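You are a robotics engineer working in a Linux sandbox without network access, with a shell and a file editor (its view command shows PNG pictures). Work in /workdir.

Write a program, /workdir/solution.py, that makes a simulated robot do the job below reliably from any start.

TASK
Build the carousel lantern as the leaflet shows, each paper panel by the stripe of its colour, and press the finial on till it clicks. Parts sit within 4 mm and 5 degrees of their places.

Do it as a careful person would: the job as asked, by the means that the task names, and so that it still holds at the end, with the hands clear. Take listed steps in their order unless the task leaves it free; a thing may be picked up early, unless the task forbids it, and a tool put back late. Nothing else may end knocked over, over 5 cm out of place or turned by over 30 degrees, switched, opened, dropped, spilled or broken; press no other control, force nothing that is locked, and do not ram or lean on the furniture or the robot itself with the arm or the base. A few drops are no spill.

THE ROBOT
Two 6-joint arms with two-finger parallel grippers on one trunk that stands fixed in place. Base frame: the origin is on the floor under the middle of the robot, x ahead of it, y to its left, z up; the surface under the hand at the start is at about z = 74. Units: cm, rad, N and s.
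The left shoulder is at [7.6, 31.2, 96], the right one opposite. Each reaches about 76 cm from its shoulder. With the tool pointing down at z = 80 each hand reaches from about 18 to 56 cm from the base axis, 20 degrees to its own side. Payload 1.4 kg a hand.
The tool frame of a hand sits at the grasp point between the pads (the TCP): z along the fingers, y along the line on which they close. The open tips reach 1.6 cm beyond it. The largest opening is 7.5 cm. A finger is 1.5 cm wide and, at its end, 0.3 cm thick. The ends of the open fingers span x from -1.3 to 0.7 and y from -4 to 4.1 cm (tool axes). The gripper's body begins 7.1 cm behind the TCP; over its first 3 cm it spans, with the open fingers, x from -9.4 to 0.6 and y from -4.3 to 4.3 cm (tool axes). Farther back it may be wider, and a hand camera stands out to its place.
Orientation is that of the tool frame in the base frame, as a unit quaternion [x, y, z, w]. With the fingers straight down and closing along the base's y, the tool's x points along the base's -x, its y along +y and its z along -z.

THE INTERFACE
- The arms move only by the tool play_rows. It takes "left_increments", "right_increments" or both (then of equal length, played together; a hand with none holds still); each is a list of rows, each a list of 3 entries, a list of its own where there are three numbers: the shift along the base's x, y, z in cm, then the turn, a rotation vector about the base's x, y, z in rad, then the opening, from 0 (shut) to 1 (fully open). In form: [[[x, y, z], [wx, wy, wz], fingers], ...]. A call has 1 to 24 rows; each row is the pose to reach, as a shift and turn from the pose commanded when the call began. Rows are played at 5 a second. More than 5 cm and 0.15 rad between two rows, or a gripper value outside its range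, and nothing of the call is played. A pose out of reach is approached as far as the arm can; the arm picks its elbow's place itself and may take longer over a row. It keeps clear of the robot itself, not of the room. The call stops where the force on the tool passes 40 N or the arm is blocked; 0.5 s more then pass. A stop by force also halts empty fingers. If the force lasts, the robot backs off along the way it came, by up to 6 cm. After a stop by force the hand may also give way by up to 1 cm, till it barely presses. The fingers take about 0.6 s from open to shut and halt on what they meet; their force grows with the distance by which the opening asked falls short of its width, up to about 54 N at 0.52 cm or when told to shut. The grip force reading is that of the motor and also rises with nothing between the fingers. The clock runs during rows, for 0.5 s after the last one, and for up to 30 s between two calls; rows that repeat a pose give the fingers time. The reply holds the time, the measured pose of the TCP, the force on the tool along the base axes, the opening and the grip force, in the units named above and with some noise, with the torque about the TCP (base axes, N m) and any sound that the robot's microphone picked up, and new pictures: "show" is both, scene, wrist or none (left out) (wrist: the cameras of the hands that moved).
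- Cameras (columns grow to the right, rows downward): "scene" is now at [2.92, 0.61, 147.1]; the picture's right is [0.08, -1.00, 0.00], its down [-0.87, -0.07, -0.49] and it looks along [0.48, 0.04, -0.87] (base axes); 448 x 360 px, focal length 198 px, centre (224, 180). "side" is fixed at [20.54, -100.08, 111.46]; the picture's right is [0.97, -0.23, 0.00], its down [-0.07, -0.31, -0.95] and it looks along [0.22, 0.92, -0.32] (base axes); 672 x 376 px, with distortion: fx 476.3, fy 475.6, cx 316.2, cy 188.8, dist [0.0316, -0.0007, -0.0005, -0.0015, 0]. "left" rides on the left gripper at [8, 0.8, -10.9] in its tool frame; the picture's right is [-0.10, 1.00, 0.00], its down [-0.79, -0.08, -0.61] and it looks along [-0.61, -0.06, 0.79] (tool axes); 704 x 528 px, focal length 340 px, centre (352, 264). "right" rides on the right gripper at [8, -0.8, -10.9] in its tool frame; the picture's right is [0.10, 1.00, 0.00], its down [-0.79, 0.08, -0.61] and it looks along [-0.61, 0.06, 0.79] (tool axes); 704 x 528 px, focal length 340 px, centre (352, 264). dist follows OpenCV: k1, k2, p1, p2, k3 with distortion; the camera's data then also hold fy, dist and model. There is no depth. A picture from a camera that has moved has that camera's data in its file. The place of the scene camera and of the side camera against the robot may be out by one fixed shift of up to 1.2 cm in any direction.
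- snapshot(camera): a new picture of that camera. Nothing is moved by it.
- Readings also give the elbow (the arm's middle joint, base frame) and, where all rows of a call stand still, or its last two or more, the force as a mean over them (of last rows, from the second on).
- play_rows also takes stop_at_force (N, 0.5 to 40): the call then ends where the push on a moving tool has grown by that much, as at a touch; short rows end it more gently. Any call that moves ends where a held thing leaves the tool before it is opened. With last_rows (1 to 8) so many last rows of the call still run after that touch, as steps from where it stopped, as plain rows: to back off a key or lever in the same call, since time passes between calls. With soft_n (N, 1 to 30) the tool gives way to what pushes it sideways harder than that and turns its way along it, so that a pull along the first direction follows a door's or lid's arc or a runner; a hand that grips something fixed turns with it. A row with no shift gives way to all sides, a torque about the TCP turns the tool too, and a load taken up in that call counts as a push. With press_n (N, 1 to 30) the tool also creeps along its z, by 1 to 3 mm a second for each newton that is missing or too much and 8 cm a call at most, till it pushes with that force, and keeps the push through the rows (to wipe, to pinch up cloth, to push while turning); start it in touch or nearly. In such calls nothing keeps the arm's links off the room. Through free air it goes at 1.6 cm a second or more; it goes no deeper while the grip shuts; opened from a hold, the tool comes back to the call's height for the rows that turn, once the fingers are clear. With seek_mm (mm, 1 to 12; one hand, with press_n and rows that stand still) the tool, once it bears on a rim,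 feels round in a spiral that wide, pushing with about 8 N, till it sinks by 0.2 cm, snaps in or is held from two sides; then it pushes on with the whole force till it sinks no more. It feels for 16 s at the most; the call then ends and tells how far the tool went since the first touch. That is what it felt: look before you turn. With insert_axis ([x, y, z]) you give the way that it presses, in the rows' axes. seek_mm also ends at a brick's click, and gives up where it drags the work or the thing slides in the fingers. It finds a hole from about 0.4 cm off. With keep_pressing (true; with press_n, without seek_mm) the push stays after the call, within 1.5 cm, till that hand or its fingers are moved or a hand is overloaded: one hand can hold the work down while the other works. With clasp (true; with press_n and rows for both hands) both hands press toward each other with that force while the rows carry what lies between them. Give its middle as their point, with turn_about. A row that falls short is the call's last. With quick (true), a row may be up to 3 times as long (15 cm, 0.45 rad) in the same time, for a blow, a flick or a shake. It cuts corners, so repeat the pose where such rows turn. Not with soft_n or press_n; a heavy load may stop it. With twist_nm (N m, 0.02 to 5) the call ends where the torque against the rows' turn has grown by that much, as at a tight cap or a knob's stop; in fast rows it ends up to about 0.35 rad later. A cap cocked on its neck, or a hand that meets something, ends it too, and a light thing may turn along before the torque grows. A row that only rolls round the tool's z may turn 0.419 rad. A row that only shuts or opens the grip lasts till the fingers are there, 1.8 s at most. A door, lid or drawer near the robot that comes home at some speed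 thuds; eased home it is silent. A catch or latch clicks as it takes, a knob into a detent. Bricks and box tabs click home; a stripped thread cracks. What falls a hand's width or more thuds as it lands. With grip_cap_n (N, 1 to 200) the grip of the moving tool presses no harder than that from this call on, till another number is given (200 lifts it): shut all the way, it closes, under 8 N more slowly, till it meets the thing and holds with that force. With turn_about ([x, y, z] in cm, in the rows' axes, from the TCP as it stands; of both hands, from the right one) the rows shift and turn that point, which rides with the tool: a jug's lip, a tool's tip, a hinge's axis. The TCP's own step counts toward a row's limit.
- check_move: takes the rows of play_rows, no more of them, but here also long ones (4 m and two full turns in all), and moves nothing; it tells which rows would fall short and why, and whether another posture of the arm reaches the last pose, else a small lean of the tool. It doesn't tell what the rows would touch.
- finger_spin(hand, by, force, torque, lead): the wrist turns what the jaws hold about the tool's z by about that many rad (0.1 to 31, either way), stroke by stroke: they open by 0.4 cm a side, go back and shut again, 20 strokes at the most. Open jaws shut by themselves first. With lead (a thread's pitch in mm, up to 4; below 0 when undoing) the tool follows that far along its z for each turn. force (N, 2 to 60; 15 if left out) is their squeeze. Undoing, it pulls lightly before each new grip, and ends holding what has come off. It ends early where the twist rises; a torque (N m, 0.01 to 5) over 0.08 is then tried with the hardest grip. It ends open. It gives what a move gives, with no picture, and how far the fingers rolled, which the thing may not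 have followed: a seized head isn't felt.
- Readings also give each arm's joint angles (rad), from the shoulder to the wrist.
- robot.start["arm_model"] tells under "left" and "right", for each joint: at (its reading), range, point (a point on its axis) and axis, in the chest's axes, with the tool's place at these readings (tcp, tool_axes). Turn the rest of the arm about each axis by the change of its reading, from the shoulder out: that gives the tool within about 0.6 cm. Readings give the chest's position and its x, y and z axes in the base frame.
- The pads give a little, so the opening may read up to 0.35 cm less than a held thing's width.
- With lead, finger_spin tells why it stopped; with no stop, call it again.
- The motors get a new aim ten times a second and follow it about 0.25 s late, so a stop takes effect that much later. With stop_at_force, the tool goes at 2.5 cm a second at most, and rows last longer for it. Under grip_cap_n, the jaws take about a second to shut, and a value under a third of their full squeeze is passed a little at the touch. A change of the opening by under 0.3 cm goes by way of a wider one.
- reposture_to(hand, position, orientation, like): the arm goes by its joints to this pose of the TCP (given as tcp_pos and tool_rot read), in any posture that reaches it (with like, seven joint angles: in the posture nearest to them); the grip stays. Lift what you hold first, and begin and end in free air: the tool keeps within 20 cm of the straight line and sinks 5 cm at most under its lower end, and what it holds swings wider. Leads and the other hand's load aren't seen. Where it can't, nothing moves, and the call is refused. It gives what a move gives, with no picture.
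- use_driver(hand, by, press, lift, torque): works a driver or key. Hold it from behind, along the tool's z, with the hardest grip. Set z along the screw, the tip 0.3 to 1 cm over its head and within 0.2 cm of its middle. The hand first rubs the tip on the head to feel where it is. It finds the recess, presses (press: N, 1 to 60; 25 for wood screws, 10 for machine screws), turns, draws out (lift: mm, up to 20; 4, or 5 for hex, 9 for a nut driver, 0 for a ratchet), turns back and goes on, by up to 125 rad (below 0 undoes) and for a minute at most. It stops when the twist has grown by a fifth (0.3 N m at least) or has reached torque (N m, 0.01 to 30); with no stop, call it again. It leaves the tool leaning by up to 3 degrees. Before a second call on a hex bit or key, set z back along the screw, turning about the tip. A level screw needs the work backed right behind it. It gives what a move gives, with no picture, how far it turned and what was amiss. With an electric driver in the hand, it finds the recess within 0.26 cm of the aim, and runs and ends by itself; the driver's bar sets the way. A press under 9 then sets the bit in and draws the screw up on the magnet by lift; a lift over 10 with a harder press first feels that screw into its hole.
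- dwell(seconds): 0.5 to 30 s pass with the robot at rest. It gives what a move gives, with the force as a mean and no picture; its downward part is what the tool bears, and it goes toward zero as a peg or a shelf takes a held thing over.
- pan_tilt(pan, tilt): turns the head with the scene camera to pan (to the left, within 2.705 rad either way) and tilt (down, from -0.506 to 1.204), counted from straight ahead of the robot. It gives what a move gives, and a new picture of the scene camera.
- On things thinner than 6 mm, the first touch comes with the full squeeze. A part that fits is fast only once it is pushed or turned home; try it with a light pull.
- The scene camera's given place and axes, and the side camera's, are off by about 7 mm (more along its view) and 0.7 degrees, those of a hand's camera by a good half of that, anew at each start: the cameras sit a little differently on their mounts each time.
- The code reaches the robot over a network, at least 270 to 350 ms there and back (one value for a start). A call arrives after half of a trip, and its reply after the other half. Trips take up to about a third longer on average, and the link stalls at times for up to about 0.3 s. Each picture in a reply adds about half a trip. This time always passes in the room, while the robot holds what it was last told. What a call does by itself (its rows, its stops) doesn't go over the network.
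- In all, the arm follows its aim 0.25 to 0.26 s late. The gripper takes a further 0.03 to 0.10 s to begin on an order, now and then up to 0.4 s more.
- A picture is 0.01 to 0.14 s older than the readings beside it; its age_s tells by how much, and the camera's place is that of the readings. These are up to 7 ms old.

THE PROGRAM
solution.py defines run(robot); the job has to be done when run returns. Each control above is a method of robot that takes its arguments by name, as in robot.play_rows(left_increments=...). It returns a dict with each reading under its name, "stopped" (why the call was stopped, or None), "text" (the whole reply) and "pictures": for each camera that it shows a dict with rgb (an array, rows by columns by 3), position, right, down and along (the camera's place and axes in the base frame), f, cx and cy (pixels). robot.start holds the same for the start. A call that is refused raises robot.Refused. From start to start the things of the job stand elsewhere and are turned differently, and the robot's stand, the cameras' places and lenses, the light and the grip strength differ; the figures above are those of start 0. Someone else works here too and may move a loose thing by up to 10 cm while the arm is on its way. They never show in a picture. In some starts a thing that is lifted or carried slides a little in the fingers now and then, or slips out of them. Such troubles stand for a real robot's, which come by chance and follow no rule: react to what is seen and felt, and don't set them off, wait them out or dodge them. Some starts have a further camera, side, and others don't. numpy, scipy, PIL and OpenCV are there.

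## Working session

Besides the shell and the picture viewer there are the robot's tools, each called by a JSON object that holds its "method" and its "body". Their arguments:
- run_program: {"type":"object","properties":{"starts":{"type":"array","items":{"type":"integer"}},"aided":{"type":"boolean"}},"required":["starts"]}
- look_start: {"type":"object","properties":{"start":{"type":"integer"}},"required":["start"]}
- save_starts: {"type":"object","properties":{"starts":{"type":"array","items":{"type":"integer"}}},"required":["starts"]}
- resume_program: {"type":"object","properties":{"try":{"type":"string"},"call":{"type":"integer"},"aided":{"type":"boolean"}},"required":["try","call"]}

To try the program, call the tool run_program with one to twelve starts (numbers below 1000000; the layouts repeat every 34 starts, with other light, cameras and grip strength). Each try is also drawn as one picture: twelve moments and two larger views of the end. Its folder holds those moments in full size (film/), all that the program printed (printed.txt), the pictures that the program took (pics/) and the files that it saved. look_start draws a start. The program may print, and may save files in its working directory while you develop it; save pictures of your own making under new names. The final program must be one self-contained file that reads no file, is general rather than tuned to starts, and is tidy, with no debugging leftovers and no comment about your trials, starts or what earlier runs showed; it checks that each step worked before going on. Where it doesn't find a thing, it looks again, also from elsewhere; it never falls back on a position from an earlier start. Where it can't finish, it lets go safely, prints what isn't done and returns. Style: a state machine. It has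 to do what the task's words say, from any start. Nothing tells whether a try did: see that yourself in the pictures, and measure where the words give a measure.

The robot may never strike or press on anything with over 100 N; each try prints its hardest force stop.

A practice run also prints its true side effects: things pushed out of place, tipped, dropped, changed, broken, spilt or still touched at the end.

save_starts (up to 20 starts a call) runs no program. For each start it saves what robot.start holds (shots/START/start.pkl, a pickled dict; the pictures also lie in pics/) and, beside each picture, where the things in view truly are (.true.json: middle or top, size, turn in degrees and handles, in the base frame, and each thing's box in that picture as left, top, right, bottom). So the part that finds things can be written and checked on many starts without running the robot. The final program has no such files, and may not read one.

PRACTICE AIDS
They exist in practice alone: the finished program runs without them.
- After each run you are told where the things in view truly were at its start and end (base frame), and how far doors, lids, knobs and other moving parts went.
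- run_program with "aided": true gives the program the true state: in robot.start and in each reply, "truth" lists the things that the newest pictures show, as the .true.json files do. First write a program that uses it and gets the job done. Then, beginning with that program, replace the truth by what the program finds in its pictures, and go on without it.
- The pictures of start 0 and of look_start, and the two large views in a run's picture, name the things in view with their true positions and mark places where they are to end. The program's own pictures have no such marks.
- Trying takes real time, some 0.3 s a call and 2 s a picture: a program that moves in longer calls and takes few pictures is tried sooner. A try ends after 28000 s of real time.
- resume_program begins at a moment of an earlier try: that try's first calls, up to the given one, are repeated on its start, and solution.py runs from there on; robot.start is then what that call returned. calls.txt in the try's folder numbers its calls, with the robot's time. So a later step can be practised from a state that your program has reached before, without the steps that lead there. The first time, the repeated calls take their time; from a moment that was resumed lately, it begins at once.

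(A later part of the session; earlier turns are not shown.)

```bash
cd /workdir; cat src/parts.py
```

```text
# ---------------------------------------------------------------- the parts, and how they may be held

UNNOTICED = np.array([0.08, 0.08, 0.08, 0.008, 0.008, 0.008])      # how far anything may have shifted unseen
SLIDE = np.array([0.1, 0.03, 0.1, 0.006, 0.04, 0.006])             # how a part shifts between the pads (tool axes)
HOVER = 1.8                                                        # the height over a rim at which a part arrives
SNUG = np.array([0.03, 0.03, 0.01, 0.003, 0.003, 0.02])            # the play of a tenon in its hole
WORKPLACE = np.array([44.0, 0.0, TABLE_Z])                         # the middle of what the hands reach
ON_EDGE = (0.4, 0.22)                                              # how a part on uneven ground is raised and tilted


@contextlib.contextmanager
def supposing(thing, T, is_placed=False):
    """For a while the thing counts as standing at this pose."""
    before = thing.parent, thing.local, thing.is_placed
    thing.parent, thing.local, thing.is_placed = None, T, is_placed
    try:
        yield
    finally:
        thing.parent, thing.local, thing.is_placed = before


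def resting(height, count=1, span=2 * math.pi, lean=0.0):
    """A way to rest on a level surface: with the origin this high, leaning so far, and turned in equal steps."""
    yaws = (np.arange(count) - (count - 1) / 2) * span / count
    return [np.array([pose(height * UP, rot_z(yaw) @ rot_y(lean)) for yaw in yaws])]


class Thing(Body):
    """Something on the table. It is searched for in steps of `step`; its height and tilt vary by `wobble`."""

    proof = GOOD_FIT            # how well its outline has to fit where it is first found
    headings, rolls = 1, 1      # the ways to lie that look alike
    is_small = False            # it is easily mistaken, so it has to be found from near by and from two sides

    def __init__(self, kit, name, shape, rests, step, wobble=(0.003, 1e-4)):
        super().__init__(kit.world, name, shape)
        self.kit, self.rests, self.step, self.wobble = kit, rests, step, wobble
        self.balls = shape_balls(shape)
        self.is_stowed = False      # it stands in a hole or a slot, and moves only with its parent
        self.is_missed = False      # it has to be looked for before it is used
        self.is_placed, self.last_seen = False, None
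        self.hint = None            # the cost and the direction of a first view that a second one has to bear out
        self.slid = HERE            # how far the robot has slid it

    def all_balls(self, T):
        """Balls that fill the thing and its riders when it has this pose."""
        return np.vstack([moved_balls(T @ local, member.balls) for member, local in self.family()])

    def forget(self):
        """It is not where it was thought to be."""
        self.last_seen = self.pose()[:3, 3]
        self.parent, self.local, self.hint, self.is_stowed, self.is_snug = None, None, None, False, False

    def middle(self, T=None):
        return apply(self.pose() if T is None else T, self.balls[:, :3].mean(0))

    def lookalikes(self, T):
        """The poses that colours alone do not tell from this one."""
        if tilt_of(T) < 1.0:
            return [T]
        middle = pose(self.middle(T))
        return [middle @ pose(turn=rot_z(2 * math.pi * k / self.headings)) @ inv(middle) @ T @ pose(turn=rot_z(n * QUARTER))
                for k in range(self.headings) for n in range(self.rolls)]

    def merit(self, sighting):
        """More than 0 where a sighting shows this thing."""
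        return sighting.found - self.proof if sighting.found > self.proof and sighting.colour() > 0.25 else 0.0

    def on_the_level(self, shift, turn, wobble):
        """The covariance of a move over the surface that the thing stands on."""
        return self.spread((shift, shift, wobble[0], wobble[1], wobble[1], turn), pose(self.pose()[:3, 3]))

    def leeway(self):
        """Covariances of how it may have moved since it was last seen: as a rule, and at worst."""
        return self.on_the_level(0.08, 0.008, (0.003, 1e-4)), self.on_the_level(1.2, 0.1, self.wobble)

    def is_sure(self):
        base = self.kit.base
        return (self.is_known() and base.is_known() and self.hint is None
                and np.trace(self.world.doubt(base, self)[:3, :3]) < 0.45 ** 2)


class Grip:
    """A tool pose in a part's frame that puts the pads, this far beyond the TCP, on a point."""

    def __init__(self, point, yaw, pitch, depth, cost=0.0, roll=0):
        R = down(yaw * DEGREE, pitch * DEGREE, roll * DEGREE)
        self.pose, self.cost = pose(np.array(point, float) - depth * R[:, 2], R), cost + abs(roll) / 6


class Part(Thing):
    """A piece of the lantern. Its `tips` go `entry` deep into its place; it is lifted by `lift` to come free."""

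    sides, width, spare, force = 24, 1.0, 2.4, 54
    lift, entry, tips = 2.0, 1.0, [(0.0, 0.0, 0.0)]
    aim = (0.08, 0.08, 0.2, 0.03, 0.03, 0.3)      # how well it is lined up over its place
    glide = 0.3                                   # it may be let go this high, and slides home by itself
    ways_in = ("plain", "stir")
    fits_snugly, has_flanks = False, True

    def __init__(self, kit, name, shape, rests, step=0.8, wobble=(0.03, 0.005)):
        super().__init__(kit, name, shape, rests, step, wobble)
        self.turns = [pose(turn=rot_z(2 * math.pi * k / self.sides)) for k in range(self.sides)]
        self.mouth = pose(np.mean(self.tips, 0))
        self.home, self.bad_holds = None, []
        body = Solids([(shape, HERE)])
        hand = kit.rig.arms[0].hand_balls(self.width + self.spare)
        self.grips = [g for g in self.ways_to_hold() if body.gap(moved_balls(g.pose, hand)) > 0.25]

    def ways_to_hold(self):
        raise NotImplementedError

    def places(self):
        """The poses in which the part may end."""
        raise NotImplementedError

    def next_places(self):
        return self.places()

    def bearers(self):
        """The things to be measured when the part goes to its place."""
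        return [self.kit.base]

    def rise(self):
        """How far it has to be lifted to come free."""
        return max(self.lift, self.entry + 1.0) if self.parent is self.kit.base else self.lift

    def heights(self, slack):
        """How high over its place it is let go and is brought in; with slack (up to 1) the two are nearer together."""
        return slack * self.glide, self.entry + HOVER * (1.0 - slack / 2)

    def squared(self, hold):
        """What becomes of a hold when the pads have centred the part and turned it square to themselves."""
        across = hold[:3, 1] * [1.0, 1.0, 0.0]
        across = unit(across if self.sides > 4 else across * (np.abs(across) == np.abs(across).max()))
        R, pads = rot(np.cross(hold[:3, 1], across)) @ hold[:3, :3], apply(hold, UP)
        return pose(pads - (pads @ across) * across - R[:, 2], R)

    def come_square(self, arm):
        """Takes in that the part lies flat between the pads of the hand that holds it."""
        hold = self.squared(inv(self.local))
        pads = pose(apply(hold, UP), np.array([np.cross(hold[:3, 1], UP), hold[:3, 1], UP]).T)
        A = adjoint(inv(pads))
        firmness = np.square([0.0, 1 / 0.06, 0.0, self.has_flanks / 0.012, 0.0, (self.sides <= 4) / 0.012])
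        self.world.measure(arm, self, inv(hold), (A.T * firmness) @ A, np.zeros(6))

    def regain(self, picture):
        """Searches a picture for the held part, over all the ways in which it may have slid between the pads."""
        local, pads, sightings = self.local, pose(UP), []
        steps = (0.0, -0.6, 0.6, -1.2, 1.2)
        for x, z, turn in itertools.product(steps, steps, (0.0, -0.2, 0.2)):
            self.local = pads @ pose((x, 0.0, z), rot_y(turn)) @ inv(pads) @ local
            sightings.append(Sighting(picture, self, self.spread(2.2 * SLIDE, self.parent.tool)))
        self.local = local
        best = max(sightings, key=lambda sighting: sighting.is_telling and sighting.matched * sighting.found)
        log('    regain', self.name, best.found, best.is_telling and best.matched, sightings[0].found, sightings.index(best))  #D
        if not best.is_telling or best.found < (0.75 if picture.camera is self.parent.camera else 0.55):
            return False
        self.world.loosen(self, 8 * SLIDE, self.parent.tool)
        best.take_in(False)
        return True

    def vagueness(self):
        """How unsure it is where the tips are over the base: the largest level deviation, and its bearing."""
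        doubt = self.world.doubt(self.kit.base, self)
        levers = [self.pose()[:2, :3] @ np.hstack([np.eye(3), -hat(np.array(tip))]) for tip in self.tips]
        sizes, ways = np.linalg.eigh(np.mean([lever @ doubt @ lever.T for lever in levers], 0))
        return math.sqrt(sizes[1]), math.atan2(ways[1, 1], ways[0, 1])

    def nearest_place(self, goal):
        """The end pose, as now known, that is most like this one."""
        place = min(self.places(), key=lambda T: distance(T, goal))
        if self.sides > 4:
            return place @ pose(turn=rot_z(yaw_of(inv(place) @ goal)))
        return min((place @ turn for turn in self.turns), key=lambda T: angle(T, goal))

    def is_like(self, T):
        """Whether it has about this pose."""
        return (np.linalg.norm(self.middle(T) - self.middle()) < 2.0
                and min(angle(T @ turn, self.pose()) for turn in self.turns) < 0.45)

    def over(self, goal):
        """How far the tips are from where they belong: the most that one is off to the side, and too high."""
        miss = apply(inv(goal) @ self.pose(), self.tips) - self.tips
        return float(np.hypot(miss[:, 0], miss[:, 1]).max()), float(miss[:, 2].max())

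    def is_in(self, goal):
        aside, height = self.over(goal)
        return aside < 0.35 and height < self.entry - 0.27

    def is_right(self):
        """Whether it sits in its place, with a margin to what is asked."""
        goal = self.nearest_place(self.pose())
        return (max(distance(goal, self.pose()), np.linalg.norm(self.middle(goal) - self.middle())) < 0.33
                and angle(goal, self.pose()) < 4.5 * DEGREE)

    def leeway(self):
        unnoticed = self.spread(UNNOTICED)
        if isinstance(self.parent, Arm):
            slide = self.spread(SLIDE, self.parent.tool)
            return slide + 0.1 * unnoticed, 30 * slide
        if self.is_stowed:
            return (0.1 * unnoticed, 0 * unnoticed) if self.is_snug else (unnoticed, 9 * unnoticed)
        return unnoticed, self.on_the_level(1.0, 0.1, ON_EDGE)


class Light(Part):
    sides, width, spare, force, entry = 36, 3.6, 2.0, 30, WELL_DEPTH
    proof, is_small = 0.76, True
    aim = (0.08, 0.08, 0.2, 0.04, 0.04, 0.3)

    def ways_to_hold(self):
        return [Grip((0, 0, 1.25 + 0.004 * abs(pitch)), 0, pitch, 1.2, abs(pitch - 20) / 20, roll)
                for pitch in (-30, -15, 0, 15, 28, 38, 46) for roll in (0, -9, 9, -17, 17)]

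    def places(self):
        wells = [self.kit.base.pose() @ pose((0, y, -WELL_DEPTH)) for y in (-WELL, WELL)]
        taken = [light.pose() for light in self.kit.lights if light.is_placed and light is not self]
        return [well for well in wells if all(distance(well, T) > 2.5 for T in taken)]


class Spindle(Part):
    width, lift, entry, tips = 1.6, TENON + 1.0, TENON, [(0.0, 0.0, -TENON)]
    ways_in, fits_snugly = ("stir",), True
    headings, is_small = 2, True

    def ways_to_hold(self):
        return [Grip((0, 0, 1.9), 0, pitch, 0.6, abs(pitch - 28) / 20) for pitch in (-30, -15, 15, 28, 38, 46, 78)]

    def places(self):
        return [self.kit.base.pose()]


class Carousel(Part):
    width, lift, entry, tips = 1.4, 4.5, 1.5, [(0.0, 0.0, -1.5)]

    def ways_to_hold(self):
        return [Grip((0, 0, 1.3), 0, pitch, 0.9, abs(pitch - 15) / 20) for pitch in (0, 15, 28, 38, 46)]

    def places(self):
        return [pose(apply(self.kit.spindle.pose(), SPINDLE_HEIGHT * UP), self.kit.base.pose()[:3, :3])]

    def bearers(self):
        return [self.kit.base, self.kit.spindle]


class Post(Part):
    sides, width, spare, lift, entry, tips = 1, 1.8, 2.0, TENON + 1.0, TENON, [(0.0, 0.0, -TENON)]
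    aim = (0.08, 0.08, 0.2, 0.03, 0.03, 0.025)
    ways_in, fits_snugly, glide = ("stir", "stir", "lean"), True, 0.5
    headings, rolls, is_small = 2, 4, True

    def ways_to_hold(self):
        return [Grip((0, 0, z), yaw, pitch, 0.3, z / 5 + abs(pitch - 28) / 25) for yaw in (0, 90, 180, 270)
                for z in (4, 6.5, 9, 11.5) for pitch in (-70, -55, -40, -20, 0, 15, 28, 40, 52, 65, 78)]

    def places(self):
        sockets = [self.kit.base.pose() @ pose(turn=rot_z(k * QUARTER)) @ pose((-SOCKET, SOCKET, 0)) for k in range(4)]
        taken = [post.pose() for post in self.kit.posts if post.is_placed and post is not self]
        return [socket for socket in sockets if all(distance(socket, T) > 2.5 for T in taken)]

    def next_places(self):
        """The socket that is hardest to get at from the rack's side, while few posts are in the way."""
        side = math.copysign(0.5, self.kit.rack.pose()[1, 3])
        return [max(self.places(), key=lambda T: T[0, 3] - side * T[1, 3])]


class Panel(Part):
    sides, width, spare, lift, entry = 2, 0.35, 2.4, 3.6, POST_HEIGHT
    tips = [(0.0, -PANEL_HALF, 0.0), (0.0, PANEL_HALF, 0.0)]
    aim = (0.06, 0.08, 0.2, 0.015, 0.03, 0.008)
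    ways_in, glide = ("plain", "rock", "plain", "stir"), 1.0

    def __init__(self, kit, colour):
        super().__init__(kit, colour + " panel", panel_shape(colour), resting(0.17, 24, lean=QUARTER), 1.2)
        self.colour = colour

    def ways_to_hold(self):
        by_top = [Grip((0, y, PANEL_HEIGHT - 0.7), 90, pitch, 0.8, abs(y) / 4 + abs(pitch - 15) / 40)
                  for y in (-4.5, -2.2, 0, 2.2, 4.5) for pitch in (-45, -30, -15, 0, 15, 30, 45, 55, 65, 75)]
        by_side = [Grip((0, 0.7 - PANEL_HALF, z), 90, pitch, 0.8, 2.0) for z in (4, 7, 10) for pitch in (40, 60, 85, 115)]
        return by_top + by_side

    def places(self):
        return [self.kit.base.pose() @ pose(turn=rot_z(STRIPES.index(self.colour) * QUARTER)) @ pose((SOCKET, 0, 0))]


class Frame(Part):
    sides, width, spare, lift, entry = 4, 1.8, 2.4, 2.5, 1.3
    tips = [(x, y, 0.0) for x in (-SOCKET, SOCKET) for y in (-SOCKET, SOCKET)]
    aim = (0.1, 0.1, 0.2, 0.015, 0.015, 0.01)

    def ways_to_hold(self):
        return [Grip((x, 0, 0.62 + 0.003 * pitch), 0, pitch, 1.25, abs(pitch - 10) / 20)
                for x in (-3.1, 2.4) for pitch in (0, 12, 24, 36)]

    def places(self):
        return [self.kit.base.pose() @ pose((0, 0, POST_HEIGHT))]


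class Finial(Part):
    width, spare, entry, glide, has_flanks = 2.8, 2.0, 1.0, 0.0, False
    headings, is_small = 12, True

    def merit(self, sighting):
        return sighting.found and 0.5 * (sighting.found + sighting.outline.stands_out() - 1.05)

    def ways_to_hold(self):
        return [Grip((0, 0, 2.05), 0, pitch, depth, abs(pitch - 10) / 20 + 6.0 * (depth - 0.8))
                for pitch in range(-105, 121, 15) for depth in (0.8, 1.25)]

    def places(self):
        return [self.kit.frame.pose() @ pose((0, 0, FRAME_THICKNESS))]

    def bearers(self):
        return [self.kit.base, self.kit.frame]


class Bar(Part):
    """The rack's bar, which holds the posts and serves as a handle."""

    sides, width, spare, lift = 2, 3.2, 2.0, 0.0

    def ways_to_hold(self):
        return [Grip((x, 0, 1.35), 0, pitch, 0.9, abs(pitch - 20) / 20)
                for x in (-9.5, -5.8, 0, 5.8, 9.5) for pitch in (0, 15, 28, 40)]


class Kit:
    """All things on the table, and the search for them in a picture."""

    def __init__(self, rig):
        self.rig, self.world = rig, rig.world
        self.trunk = Body(self.world, "trunk", trunk_shape())
        self.world.put(self.trunk, HERE, np.zeros(6))
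        self.table = Thing(self, "table", table_shape(), resting(0.0, 5, 0.25), 2.0)
        self.table.proof = FAIR_FIT
        self.leaflet = Thing(self, "leaflet", leaflet_shape(), resting(0.0, 9, 0.9, 0.49), 2.0, (0.3, 0.02))
        self.base = Thing(self, "base", base_shape(), resting(BASE_TOP - TABLE_Z, 36), 1.5)
        self.rack = Thing(self, "rack", rack_shape(), resting(BOARD_TOP - TABLE_Z, 36), 1.5)
        self.tray = Thing(self, "tray", tray_shape(), resting(BOARD_TOP - TABLE_Z, 9, 1.2), 1.5)
        self.lights = [Light(self, "tea light %d" % k, light_shape(), resting(0.0)) for k in (1, 2)]
        self.spindle = Spindle(self, "spindle", spindle_shape(), resting(0.8, 24, lean=QUARTER))
        self.carousel = Carousel(self, "carousel", carousel_shape(), resting(5.8) + resting(3.6), 1.0, (0.7, 0.06))
        self.posts = [Post(self, "post %d" % k, post_shape(), resting(0.9, 36, lean=QUARTER)) for k in (1, 2, 3, 4)]
        self.panels = [Panel(self, colour) for colour in RACK_ORDER]
        self.frame = Frame(self, "top frame", frame_shape(), resting(0.9, 12, QUARTER), 1.0, (0.4, 0.05))
        self.finial = Finial(self, "finial", finial_shape(), resting(0.0) + resting(1.4, 8, lean=QUARTER))
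        self.steps = [self.lights, [self.spindle], [self.carousel], self.posts, self.panels, [self.frame], [self.finial]]
        self.steps = [list(s) for s in self.steps]  #D
        self.parts = [part for step in self.steps for part in step]

        self.stow(Bar(self, "rack's bar", bar_shape(), []), self.rack, pose((0, BAR_Y, 0)), 0.1 * SNUG)
        self.stow(self.spindle, self.rack, pose((*SPINDLE_AT, TENON + 0.05)), 1.3 * SNUG)
        for post, x in zip(self.posts, RACK_SLOTS):
            self.stow(post, self.rack, pose((x, BAR_Y, TENON + 0.05)), 1.3 * SNUG)
        self.stow_panels()

    def stow(self, part, parent, local, sigma, is_snug=True):
        self.world.put(part, local, sigma, parent)
        part.is_stowed, part.is_snug = True, is_snug

    def stow_panels(self):
        for panel, x in zip(self.panels, RACK_SLOTS):
            self.stow(panel, self.rack, pose((x, PANEL_Y, 0)), (0.08, 0.12, 0.02, 0.002, 0.03, 0.01), False)

    def sort_panels(self, picture):
        """Tells by their colours which panel stands in which slot of the rack."""
        slots = np.array([inv(picture.camera.pose()) @ panel.pose() for panel in self.panels])
        scores = {panel: picture.colour_score(panel.shape.spots[panel.shape.spots[:, 2] > 10], slots, 1.0)
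                  for panel in self.panels}
        self.panels[:] = max(itertools.permutations(self.panels),
                             key=lambda order: sum(scores[panel][k] for k, panel in enumerate(order)))
        log('  order', [p.colour for p in self.panels], np.array([scores[p] for p in self.panels]))  #D
        self.stow_panels()

    def fix(self, part):
        """The part is in its place for good."""
        if part.fits_snugly:
            self.stow(part, self.base, inv(self.base.pose()) @ part.nearest_place(part.pose()), SNUG)
        part.is_placed = part.is_stowed = True

    def to_do(self):
        return [part for part in self.parts if not part.is_placed]

    def next_parts(self):
        """What is left of the first step that is not done."""
        steps = [[part for part in step if not part.is_placed] for step in self.steps]
        return next((step for step in steps if step), [])

    def loose(self):
        """What stands about by itself, the big things first."""
        parts = [part for part in self.parts if not part.is_stowed and not isinstance(part.parent, Arm)]
        return [self.base, self.rack, self.tray] + parts

    def loose_near(self, point):
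        return [thing for thing in self.loose() if thing.is_known()
                and balls_gap(moved_balls(thing.pose(), thing.balls), np.array([[*point[:2], TABLE_Z, 0.0]])) < 13.0]

    def usual_place(self, thing):
        """Where a thing that has not been seen yet is looked for first."""
        board = self.rack if thing in self.lights else self.tray
        is_near_board = isinstance(thing, Part) and board.is_known()
        return (3 * board.pose()[:3, 3] + WORKPLACE) / 4 if is_near_board else WORKPLACE

    def on_the_table(self, points):
        if not self.table.is_known():
            return np.ones(len(points), bool)
        return (np.abs(apply(inv(self.table.pose()), points)[:, :2]) < TABLE_HALF).all(1)

    def grid(self, step, centre=None):
        """Points of the table within the robot's view, or near a point."""
        low, high = ((17, -75), (85, 62)) if centre is None else (centre[:2] - 13, centre[:2] + 13)
        points = np.mgrid[low[0]:high[0]:step, low[1]:high[1]:step, TABLE_Z:TABLE_Z + 1].reshape(3, -1).T
        return points[self.on_the_table(points)]

    def carriers(self, thing, points):
        """For points of the table: the height of the surface that this thing would find there, and whose it is."""
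        heights, owners = np.full(len(points), TABLE_Z), np.full(len(points), None)
        boards = [(self.tray, BOARD_HALF), (self.rack, BOARD_HALF)]
        for carrier, half in boards + [(self.base, BASE_HALF)] * (thing.last_seen is not None):
            if isinstance(thing, Part) and carrier.is_known():
                on = (np.abs(apply(inv(carrier.pose()), points)[:, :2]) < half).all(1)
                heights[on], owners[on] = carrier.pose()[2, 3], carrier
        return heights, owners

    def resting_poses(self, thing, rest, points):
        """The poses in which a thing rests in this way at these points of the table."""
        points = np.column_stack([points[:, :2], self.carriers(thing, points)[0]])
        poses = np.tile(rest, (len(points), 1, 1))
        poses[:, :3, 3] += np.repeat(points, len(rest), 0)
        return poses

    def beside(self, thing):
        """The solids of all else that stands on the table."""
        return Solids([(b.shape, b.pose()) for b in self.world.things()
                       if not b.rides_on(thing) and b not in (self.table, self.trunk)])

    def free_spots(self, thing, step):
        """Points a little over the table and what lies on it, where there is room for a thing."""
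        points, others = self.grid(step), self.beside(thing)
        points[:, 2] = self.carriers(thing, points)[0] + 1.7
        return points[[others.gap(np.array([[*point, 0.0]])) > 1.0 for point in points]]

    def guesses(self, picture, thing, centre=None):
        """The likeliest poses of a thing by the colours in a picture, where no other thing stands; the best first."""
        others, points, found = self.beside(thing), self.grid(thing.step, centre), []

        def is_possible(T):
            balls = moved_balls(T, thing.balls)
            return not isinstance(thing, Part) or (others.gap(balls) > -0.9 and picture.frames(balls[:, :3]).all())

        for rest in thing.rests:
            some = picture.likeliest(thing, self.resting_poses(thing, rest, points), thing.step, is_possible)
            log('    guess', thing.name, [(round(s, 2), *T[:2, 3].round().tolist()) for s, T in some])  #D
            found += [(score, T) for score, T in some if score > 0.7 * some[0][0]]
        return [T for _, T in sorted(found, key=lambda guess: -guess[0])]

    def best_sighting(self, picture, thing, centre):
        """The best of all guesses by its outline: cost, pose, sighting and what the thing stands on."""
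        options = []
        guesses = [T for T in self.guesses(picture, thing, centre) if picture.overlooks(T[:3, 3]) or not thing.is_small]
        for T in itertools.chain(*map(thing.lookalikes, guesses)):
            heights, owners = self.carriers(thing, around(thing.middle(T), 1.7))
            wobble = np.maximum(thing.wobble, ON_EDGE) if np.ptp(heights) > 0.1 else thing.wobble
            with supposing(thing, T):
                sighting = Sighting(picture, thing, thing.on_the_level(thing.step, 0.12, wobble))
                merit = thing.merit(sighting)
            if merit > 0.0:
                log('      try', T[:3, 3], np.degrees(tilt_of(T)), sighting.found, merit)  #D
                options.append((0.06 * tilt_of(T) - merit, T, sighting, owners[-1]))
        return cheapest(options)

    def discover(self, picture, thing, centre=None):
        """Searches a picture for a thing and measures it; the world stays as it is if the thing is not found."""
        cost, *found = self.best_sighting(picture, thing, centre)
        if not found:
            return False
        (T, sighting, owner), hint = found, thing.hint
        before, ray = hint and thing.pose(), unit(T[:3, 3] - picture.camera.pose()[:3, 3])
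        if hint and cost > hint[0] and distance(before, T) > 6.0:
            return False
        self.world.put(thing, T, np.zeros(6))
        sighting.take_in(True)
        if owner in (self.rack, self.base):
            self.world.attach(thing, owner)
        if not (hint and thing.is_like(before)):
            thing.hint = (cost, ray) if thing.is_small else None
        elif ray @ hint[1] < 0.94:
            thing.hint = None
        log('    FOUND', thing.name, sighting.found, cost, thing.hint is None, show(thing.pose()))  #D
        return True

    def spot(self, picture, thing):
        """Measures a thing where it is thought to be or, if it is loose and not there, nearby."""
        if not thing.is_known():
            return self.discover(picture, thing)
        if thing.hint and self.discover(picture, thing):
            return True
        found = picture.locate(thing)
        if found is False and isinstance(thing.parent, Arm):
            return thing.regain(picture)
        if found is False and thing in self.loose() and not thing.hint:
            return self.discover(picture, thing, thing.pose()[:3, 3])
        return found
```

```bash
cd /workdir; cat src/choice.py src/plan.py
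```

```text
# ---------------------------------------------------------------- choosing hands and grips

NOBODY = np.zeros((0, 4))
PASSING = 7.0      # the cost of passing a part from hand to hand
MEETING = np.array([36.0, 0.0, 102.0])
SLIPS = [pose(UP + sign * np.array(shift), rot_y(sign * turn)) @ pose(-UP)      # how a hold may turn out
         for shift, turn in (((0.5, 0, 0), 0.0), ((0, 0, 0.4), 0.0), ((0, 0, 0), 0.08)) for sign in (-1, 1)]


def effort(room, *tools, lenient=False):
    """A cost for having the tool at all these poses; infinite where it cannot be."""
    joints = [room.arm.joints_for(T) for T in tools]
    cost = max(strain(room.arm, q, 0.025 if lenient else 0.055) for q in joints)
    for q in joints if cost < math.inf else ():
        gap = room.gap(q)
        if gap < (-0.15 if lenient else 0.05):
            return math.inf
        cost += 1.5 * max(0.0, 0.8 - gap)
    return cost


def picks(part):
    """The ways in which the part can be taken, the best first: cost, arm, hold and grip.

    A hold is the tool's pose in the part's frame.
    """
    found = []
    for arm in part.kit.rig.arms:
        room = Room(arm, part.width + part.spare, ignore=[part], partner=NOBODY)
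        for grip, turn in itertools.product(part.grips, part.turns):
            tool = part.pose() @ turn @ grip.pose
            if arm.margin(arm.joints_for(tool)) > 0.0:
                cost = effort(room, tool, backed_off(tool), shifted(tool, part.rise() * UP))
                cost += sum(4.0 for bad in part.bad_holds if distance(bad, tool) < 2.0 and angle(bad, tool) < 0.35)
                if cost < math.inf:
                    found.append((cost + grip.cost, arm, turn @ grip.pose, grip))
    return sorted(found, key=lambda option: option[0])


class Placing:
    """The ways in which the hands can get a part to one of some places."""

    def __init__(self, part, places):
        self.part, self.places, self.rig = part, places, part.kit.rig
        self.rooms = {arm: Room(arm, part.width + part.spare / 2, ignore=[part], partner=NOBODY) for arm in self.rig.arms}
        self.hands = {arm: arm.hand_balls(part.width + part.spare) for arm in self.rig.arms}
        self.by_grip = {}
        self.holder = part.parent if isinstance(part.parent, Arm) else None

    def price(self, arm, tool, slack):
        low, high = (shifted(tool, height * UP) for height in self.part.heights(slack))
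        return effort(self.rooms[arm], low, backed_off(low, 2.5), high, lenient=slack > 0.0)

    def direct(self, arm, hold, slack=0.0):
        """The least cost of placing the part with this hold, and the part's pose then."""
        goals = [place @ turn for place in self.places for turn in self.part.turns]
        return cheapest([(self.price(arm, goal @ hold, slack), goal) for goal in goals])

    def cost(self, arm, grip):
        """The same for a grip that is yet to be taken; it is dearer if a small slip would spoil it."""
        if (arm, grip) not in self.by_grip:
            hold = self.part.squared(grip.pose)
            cost, goal = self.direct(arm, hold)
            spoilt = [self.price(arm, goal @ hold @ slip, 1.0) == math.inf for slip in SLIPS if cost < math.inf]
            self.by_grip[arm, grip] = cost + 2.5 * sum(spoilt)
        return self.by_grip[arm, grip]

    def least_cost(self, enough=2.5):
        """The cost of placing the part in the best grip for that, or in one that is good enough."""
        least = math.inf
        for grip, arm in itertools.product(sorted(self.part.grips, key=lambda grip: grip.cost), self.rig.arms):
            if least > enough:
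                least = min(least, self.cost(arm, grip))
        return least

    def passing(self, starts, limit=math.inf):
        """The best way on from one of these (cost, arm, hold) by the other hand.

        Gives the cost, that arm and hold, the other hand's hold and the part's pose when it is passed.
        """
        part, best, tried = self.part, (limit,), 0
        if min((start[0] for start in starts), default=math.inf) + PASSING >= limit:
            return (math.inf,)
        pairs = [(cost + PASSING + grip.cost + self.cost(self.rig.other(arm), grip), arm, hold, turn @ grip.pose)
                 for cost, arm, hold in starts for grip in part.grips for turn in part.turns[::1 + part.sides // 12]]
        for cost, arm, hold, new_hold in sorted(pairs, key=lambda pair: pair[0])[:4000]:
            if cost + 1.0 >= best[0] or tried > 40:
                break
            if self.has_room(arm, hold, new_hold):
                price, *meeting = self.meeting(arm, hold, new_hold)
                best, tried = cheapest([best, (cost + price, arm, hold, new_hold, *meeting)]), tried + 1
        return best if len(best) > 1 else (math.inf,)

    def passing_twice(self, starts):
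        """The same, where the part has to come back to the first hand in a new hold."""
        new_holds = [turn @ grip.pose for grip in self.part.grips for turn in self.part.turns[::1 + self.part.sides // 6]]
        for cost, arm, hold in starts[:8] if self.least_cost() < math.inf else ():
            middles = [(cost + PASSING, self.rig.other(arm), new) for new in new_holds if self.has_room(arm, hold, new)]
            for _ in range(3 + 12 // len(starts)):
                best = self.passing(middles)
                if best[0] == math.inf:
                    break
                price, *meeting = self.meeting(arm, hold, best[2])
                if price < math.inf:
                    return best[0] + price, arm, hold, best[2], *meeting
                middles = [middle for middle in middles if middle[2] is not best[2]]
        return (math.inf,)

    def has_room(self, giver, hold, new_hold):
        """Whether both hands can have hold of the part at once, and each can back off; a planned hold needs more room."""
        need = 1.15 if giver is self.holder else 1.5
        return all(balls_gap(moved_balls(backed_off(hold, one), self.hands[giver]),
                             moved_balls(backed_off(new_hold, two), self.hands[self.rig.other(giver)])) > need
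                   for one, two in ((0.0, 0.0), (0.0, BACK_OFF), (BACK_OFF, 0.0)))

    def meeting(self, giver, hold, new_hold):
        """The best pose of the part for the other hand to take it in: cost and pose."""
        taker, part = self.rig.other(giver), self.part
        easy = [down(-0.9 * SIDE[arm.hand], 0.8) @ T[:3, :3].T for arm, T in ((giver, hold), (taker, new_hold))]
        mean = Rotation.from_matrix(easy).mean().as_matrix()
        options = []
        for scatter in RANDOM.normal(size=(300, 6)).clip(-2, 2) * [4.0, 4.0, 3.0, 0.5, 0.5, 0.5]:
            T = pose(MEETING + scatter[:3], rot(scatter[3:]) @ mean) @ pose(-(hold[:3, 3] + new_hold[:3, 3]) / 2)
            cost = strain(giver, giver.joints_for(T @ hold)) + 0.6 * tilt_of(T)
            if cost < math.inf:
                options.append((cost + strain(taker, taker.joints_for(T @ new_hold)), T))
        for cost, T in sorted(options, key=lambda option: option[0])[:25]:
            for arm, mine, theirs in ((giver, hold, new_hold), (taker, new_hold, hold)):
                if cost < math.inf:
                    waiting = self.rig.other(arm)
                    partner = waiting.balls(waiting.joints_for(T @ theirs), waiting.hand_balls(part.width))
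                    room = Room(arm, part.width + part.spare, ignore=[part], partner=partner)
                    cost += effort(room, T @ mine, backed_off(T @ mine))
            if cost < math.inf and self.rooms[giver].solids.gap(moved_balls(T, part.balls)) > 2.0:
                return cost, T
        return (math.inf,)

    def best_way(self, starts, direct):
        best = cheapest([direct, self.passing(starts, direct[0])])
        return best if best[0] < math.inf else self.passing_twice(starts)

    def best_pick(self):
        """The best way to begin: cost, arm and hold."""
        starts = picks(self.part)
        direct = cheapest([(cost + self.cost(arm, grip), arm, hold) for cost, arm, hold, grip in starts])
        return self.best_way([start[:3] for start in starts[:60]], direct)[:3]


# ---------------------------------------------------------------- choosing how to slide the rack or the base

SLIDES = sorted(((x, y, 0.0) for x in np.arange(-12.0, 3.0, 2.0) for y in np.arange(-10.0, 11.0, 2.5) if x or y),
                key=np.linalg.norm)


def can_slide(carrier, goal):
    """Whether the carrier gets to this pose over the table without running into anything."""
    kit = carrier.kit
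    others, table = kit.beside(carrier), Solids([(b.shape, b.pose()) for b in (kit.table, kit.trunk) if b.is_known()])
    least = min(others.gap(carrier.all_balls(carrier.pose())) - 0.05, 1.0)
    for share in np.linspace(0.0, 1.0, int(distance(carrier.pose(), goal)) + 2)[1:]:
        balls = carrier.all_balls(between(carrier.pose(), goal, share))
        if others.gap(balls) < least or table.gap(balls + [0, 0, 1.5, 0]) < 1.0:
            return False
    return bool(kit.on_the_table(balls[:, :3]).mean() > 0.9)


def best_handle(carrier, goal):
    """The best way to drag the carrier to this pose by something that sits in it: cost, arm, handle and hold."""
    options = []
    for handle in (member for member, _ in carrier.family() if member.is_snug and member.parent is carrier):
        for cost, arm, hold, _ in picks(handle)[:40]:
            for share in (0.5, 1.0, 1.15):
                with supposing(carrier, between(carrier.pose(), goal, share)):
                    room, tool = Room(arm, handle.width + handle.spare, ignore=[handle], partner=NOBODY), handle.pose() @ hold
                    cost += effort(room, tool, backed_off(tool)) / 3
            options.append((cost + 0.5 * (tool[2, 3] - TABLE_Z), arm, handle, hold))
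    return cheapest(options)


def best_slide(carrier, hardship, enough):
    """Where to slide the carrier so that the hardship (a cost) is least; None if it is best left where it is."""
    options = [(hardship(), None)]
    for shift in SLIDES if options[0][0] > enough else ():
        price, goal = 1.0 + 0.5 * np.linalg.norm(shift), shifted(carrier.pose(), shift)
        if price + enough / 2 > cheapest(options)[0]:
            break
        if can_slide(carrier, goal):
            with supposing(carrier, goal):
                cost = price + hardship()
            log('  slide', carrier.name, np.array(shift), cost)  #D
            if cost < cheapest(options)[0] and best_handle(carrier, goal)[0] < math.inf:
                options.append((cost, goal))
    return cheapest(options)[1]


def hardest_placing(kit):
    """The cost of the hardest of all placings that are yet to come."""
    worst = 0.0
    with contextlib.ExitStack() as built:
        for part in kit.to_do():
            place = part.next_places()[0]
            if worst < math.inf:
                worst = max(worst, Placing(part, [place]).least_cost())
            built.enter_context(supposing(part, place, True))
    return worst


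# ---------------------------------------------------------------- keeping clear of things

SAFE = 1.3
BACK_OFF = 4.0


def backed_off(tool, by=BACK_OFF):
    return tool @ pose((0, 0, -by))


def shape_balls(shape):
    """Balls that roughly fill a shape's solids."""
    rows = []
    for *centre, hx, hy, hz, is_round in shape.solids:
        half = np.array([hx, hy, hz])
        radius = max(half.min(), 0.2)
        spans = np.maximum(half - radius, 0.0)
        steps = [np.linspace(-s, s, int(math.ceil(2 * s / max(1.4 * radius, 1.2) - 0.01)) + 1) for s in spans]
        points = np.array(list(itertools.product(*steps)))
        if is_round:
            points[:, :2] *= np.minimum(1.0, spans[0] / (np.hypot(*points[:, :2].T) + 1e-9))[:, None]
        rows.append(np.column_stack([points + centre, np.full(len(points), radius)]))
    return np.vstack(rows)


def balls_gap(a, b):
    return float((cdist(a[:, :3], b[:, :3]) - a[:, 3:] - b[:, 3]).min(initial=99.0))


class Room:
    """The room that one arm has, with a given opening of its grip and what it carries."""

    def __init__(self, arm, opening=None, load=None, ignore=(), partner=None):
        self.arm = arm
        things = [b for b in arm.world.things() if not any(b.rides_on(node) for node in (arm, *ignore))]
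        self.solids = Solids([(b.shape, b.pose()) for b in things])
        self.local = arm.hand_balls(arm.opening if opening is None else opening)
        self.local[:, 3] += np.clip(-0.07 * self.local[:, 2], 0.0, 0.5)
        if load is not None:
            self.local = np.vstack([self.local, moved_balls(load[1], shape_balls(load[0]))])
        self.partner = arm.rig.other(arm).balls() if partner is None else partner

    @classmethod
    def now(cls, arm, **options):
        return cls(arm, load=None if arm.held is None else (arm.held.shape, arm.held.local), **options)

    def gap(self, q):
        if self.arm.margin(q) < 0.01:
            return -9.0
        balls = self.arm.balls(q, self.local)
        return min(self.solids.gap(balls), balls_gap(balls, self.partner) - 1.2)

    def gap_at(self, *tools):
        return min(self.gap(self.arm.joints_for(T)) for T in tools)

    def way_out(self, tool):
        """A pose straight behind this one where the hand has room, or as much as it gets."""
        best, best_gap = backed_off(tool), -8.0
        for by in np.arange(BACK_OFF, 13.0):
            gap = self.gap_at(backed_off(tool, by))
            if gap > best_gap + 0.15:
                best, best_gap = backed_off(tool, by), gap
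            if gap > SAFE + 0.2 or gap < best_gap - 0.3:
                break
        return best

    @staticmethod
    def span(a, b):
        """At most how far anything on the arm travels between two postures."""
        return float(np.linalg.norm((b - a) * [55, 55, 50, 36, 30, 16]))

    def is_free(self, a, b, ends):
        length, done = self.span(a, b), 0.0
        while done < length:
            q = a + (b - a) * done / length
            need = min([SAFE] + [gap - 0.2 + 0.04 * self.span(q, end) for end, gap in ends])
            gap = self.gap(q)
            if gap < need:
                return False
            done += max(1.0, gap - 0.5)
        return True

    def route(self, start, goal):
        """Postures to go by in straight joint moves (two random trees that meet), or None."""
        ends = [(q, min(self.gap(q), SAFE)) for q in (start, goal)]
        if self.is_free(start, goal, ends):
            return [start, goal]
        trees = [[[start]], [[goal]]]
        for attempt in range(500):
            grown, waiting = trees[attempt % 2], trees[1 - attempt % 2]
            if attempt < 6:
                branch = grown[0]
                T = self.arm.tool_at(branch[0])
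                q = self.arm.joints_for(shifted(T, (5 * UP, -6 * T[:3, 2], 10 * UP)[attempt // 2]))
            else:
                branch = grown[RANDOM.integers(len(grown))]
                q = branch[-1] + RANDOM.normal(size=6) * [0.2, 0.2, 0.25, 0.3, 0.25, 0.4] * RANDOM.uniform(0.2, 1.3)
            if self.gap(q) > min(SAFE, ends[attempt % 2][1]) and self.is_free(branch[-1], q, ends):
                grown.append(branch + [q])
                for far in sorted(waiting, key=lambda b: self.span(b[-1], q))[:3]:
                    if self.is_free(q, far[-1], ends):
                        way = grown[-1] + far[::-1]
                        return self.shortened(way[::-1] if attempt % 2 else way, ends)
        return None

    def shortened(self, way, ends):
        for _ in range(3):
            k = 1
            while k < len(way) - 1:
                nearer = (way[k - 1] + 2 * way[k] + way[k + 1]) / 4
                if self.is_free(way[k - 1], way[k + 1], ends):
                    del way[k]
                    continue
                if self.is_free(way[k - 1], nearer, ends) and self.is_free(nearer, way[k + 1], ends):
                    way[k] = nearer
                k += 1
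        return way

    def paced(self, way):
        """A point for each row along a route: slower near things, at corners and at the ends."""
        path = []
        for a, b in zip(way, way[1:]):
            A, B = self.arm.tool_at(a), self.arm.tool_at(b)
            length = max(distance(A, B), 0.6 * self.span(a, b), 32 * angle(A, B), 1e-3)
            done = 0.0
            while done < length:
                room = self.gap(a + (b - a) * done / length)
                done += min(4.3, 1.2 + 1.2 * max(room, 0.0), 1.5 + done, 0.8 + 0.55 * (length - done))
                path.append(a + (b - a) * min(done / length, 1.0))
        return path


def ray_of(azimuth, slant):
    return np.array([math.sin(slant) * math.cos(azimuth), math.sin(slant) * math.sin(azimuth), -math.cos(slant)])


def viewpoint(hand, target, reach, azimuth, slant, offside, swivel):
    """The tool pose whose camera sees the target from this far, this much below and beside the fingers' direction."""
    R = down(azimuth + swivel, slant - offside)
    return pose(target - reach * ray_of(azimuth, slant) - R @ camera_mount(hand)[:3, 3], R)


def strain(arm, q, least=0.055):
    """A cost for postures near the joints' ends or with the arm stretched out."""
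    margin = arm.margin(q)
    return math.inf if margin < least else 6.0 * max(0.0, 0.3 - margin) ** 2 / 0.09


def share_in_sight(arm, q, points, solids, partner):
    """The share of these points that the arm's camera would see from this posture."""
    camera = arm.tool_at(q) @ arm.camera.local
    seen, eye = apply(inv(camera), points), camera[:3, 3]
    balls = np.vstack([arm.balls(q), partner])
    balls = balls[np.linalg.norm(balls[:, :3] - eye, axis=1) > balls[:, 3] + 2.5]
    framed = (np.abs(seen[:, :2]) < seen[:, 2:] * [0.95, 0.7]).all(1)
    return float(np.mean(framed & ~balls_hide(balls, points, eye, 0.4) & ~solids.hide(points, eye, 0.0)))


def views(arm, target, reach, wish, swivels):
    """Postures that turn the camera to a target, each with its cost, the cheapest first."""
    options = []
    for azimuth, slant in itertools.product(np.arange(-180, 180, 15) * DEGREE, np.arange(12, 85, 9) * DEGREE):
        price = wish(azimuth, slant)
        for scale, offside, swivel in itertools.product((0.85, 1.0, 1.2, 1.45, 1.8), (8, 22, 36), swivels * int(price < 12)):
            q = arm.joints_for(viewpoint(arm.hand, target, scale * reach, azimuth, slant, offside * DEGREE, swivel))
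            cost = price + strain(arm, q) + 3 * abs(math.log(scale)) + 2.0 * abs(swivel)
            if cost < math.inf:
                options.append((cost + 0.01 * Room.span(q, arm.joints), q))
    return sorted(options, key=lambda option: option[0])


def best_view(arm, points, reach, wish, through=(), partner=None, lowest=TABLE_Z):
    """A free posture from which the camera sees these points; `wish` prices its azimuth and slant."""
    room = Room.now(arm, partner=partner)
    solids = Solids([(b.shape, b.pose()) for b in arm.world.things() if b not in through])
    best, least = None, math.inf
    for swivels in ([0.0], [-0.5, 0.5], [-0.9, 0.9]):
        for cost, q in views(arm, points.mean(0), reach, wish, swivels) if least > 5.0 else ():
            if cost >= least:
                break
            if arm.tool_at(q)[2, 3] > lowest and room.gap(q) > SAFE + 0.4:
                cost += 12 * (1 - share_in_sight(arm, q, points, solids, room.partner))
                if cost < least:
                    best, least = q, cost
    return best


def liking(azimuth=None, slant=45 * DEGREE, weight=1.0):
    """A wish for views from about this direction."""
    def price(a, s):
        off = 0.0 if azimuth is None else wrap(a - azimuth)
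        return weight * (np.square(off / 0.5) + np.square((s - slant) / 0.3))
    return price


def across(bearing):
    """A wish for a low view at right angles to a bearing; of two as good, chance picks one."""
    whim = RANDOM.uniform(0.0, 2 * math.pi)

    def price(a, s):
        return 4.0 * math.cos(a - bearing) ** 2 + np.square((s - 60 * DEGREE) / 0.3) + 0.3 * math.cos(3 * a + whim)
    return price


def unlike(rays, slant=35 * DEGREE):
    """A wish for a view that is not along any of these rays."""
    def price(a, s):
        return np.square((s - slant) / 0.5) + sum(6.0 * math.exp(8.0 * (ray @ ray_of(a, s) - 1.0)) for ray in rays)
    return price
```

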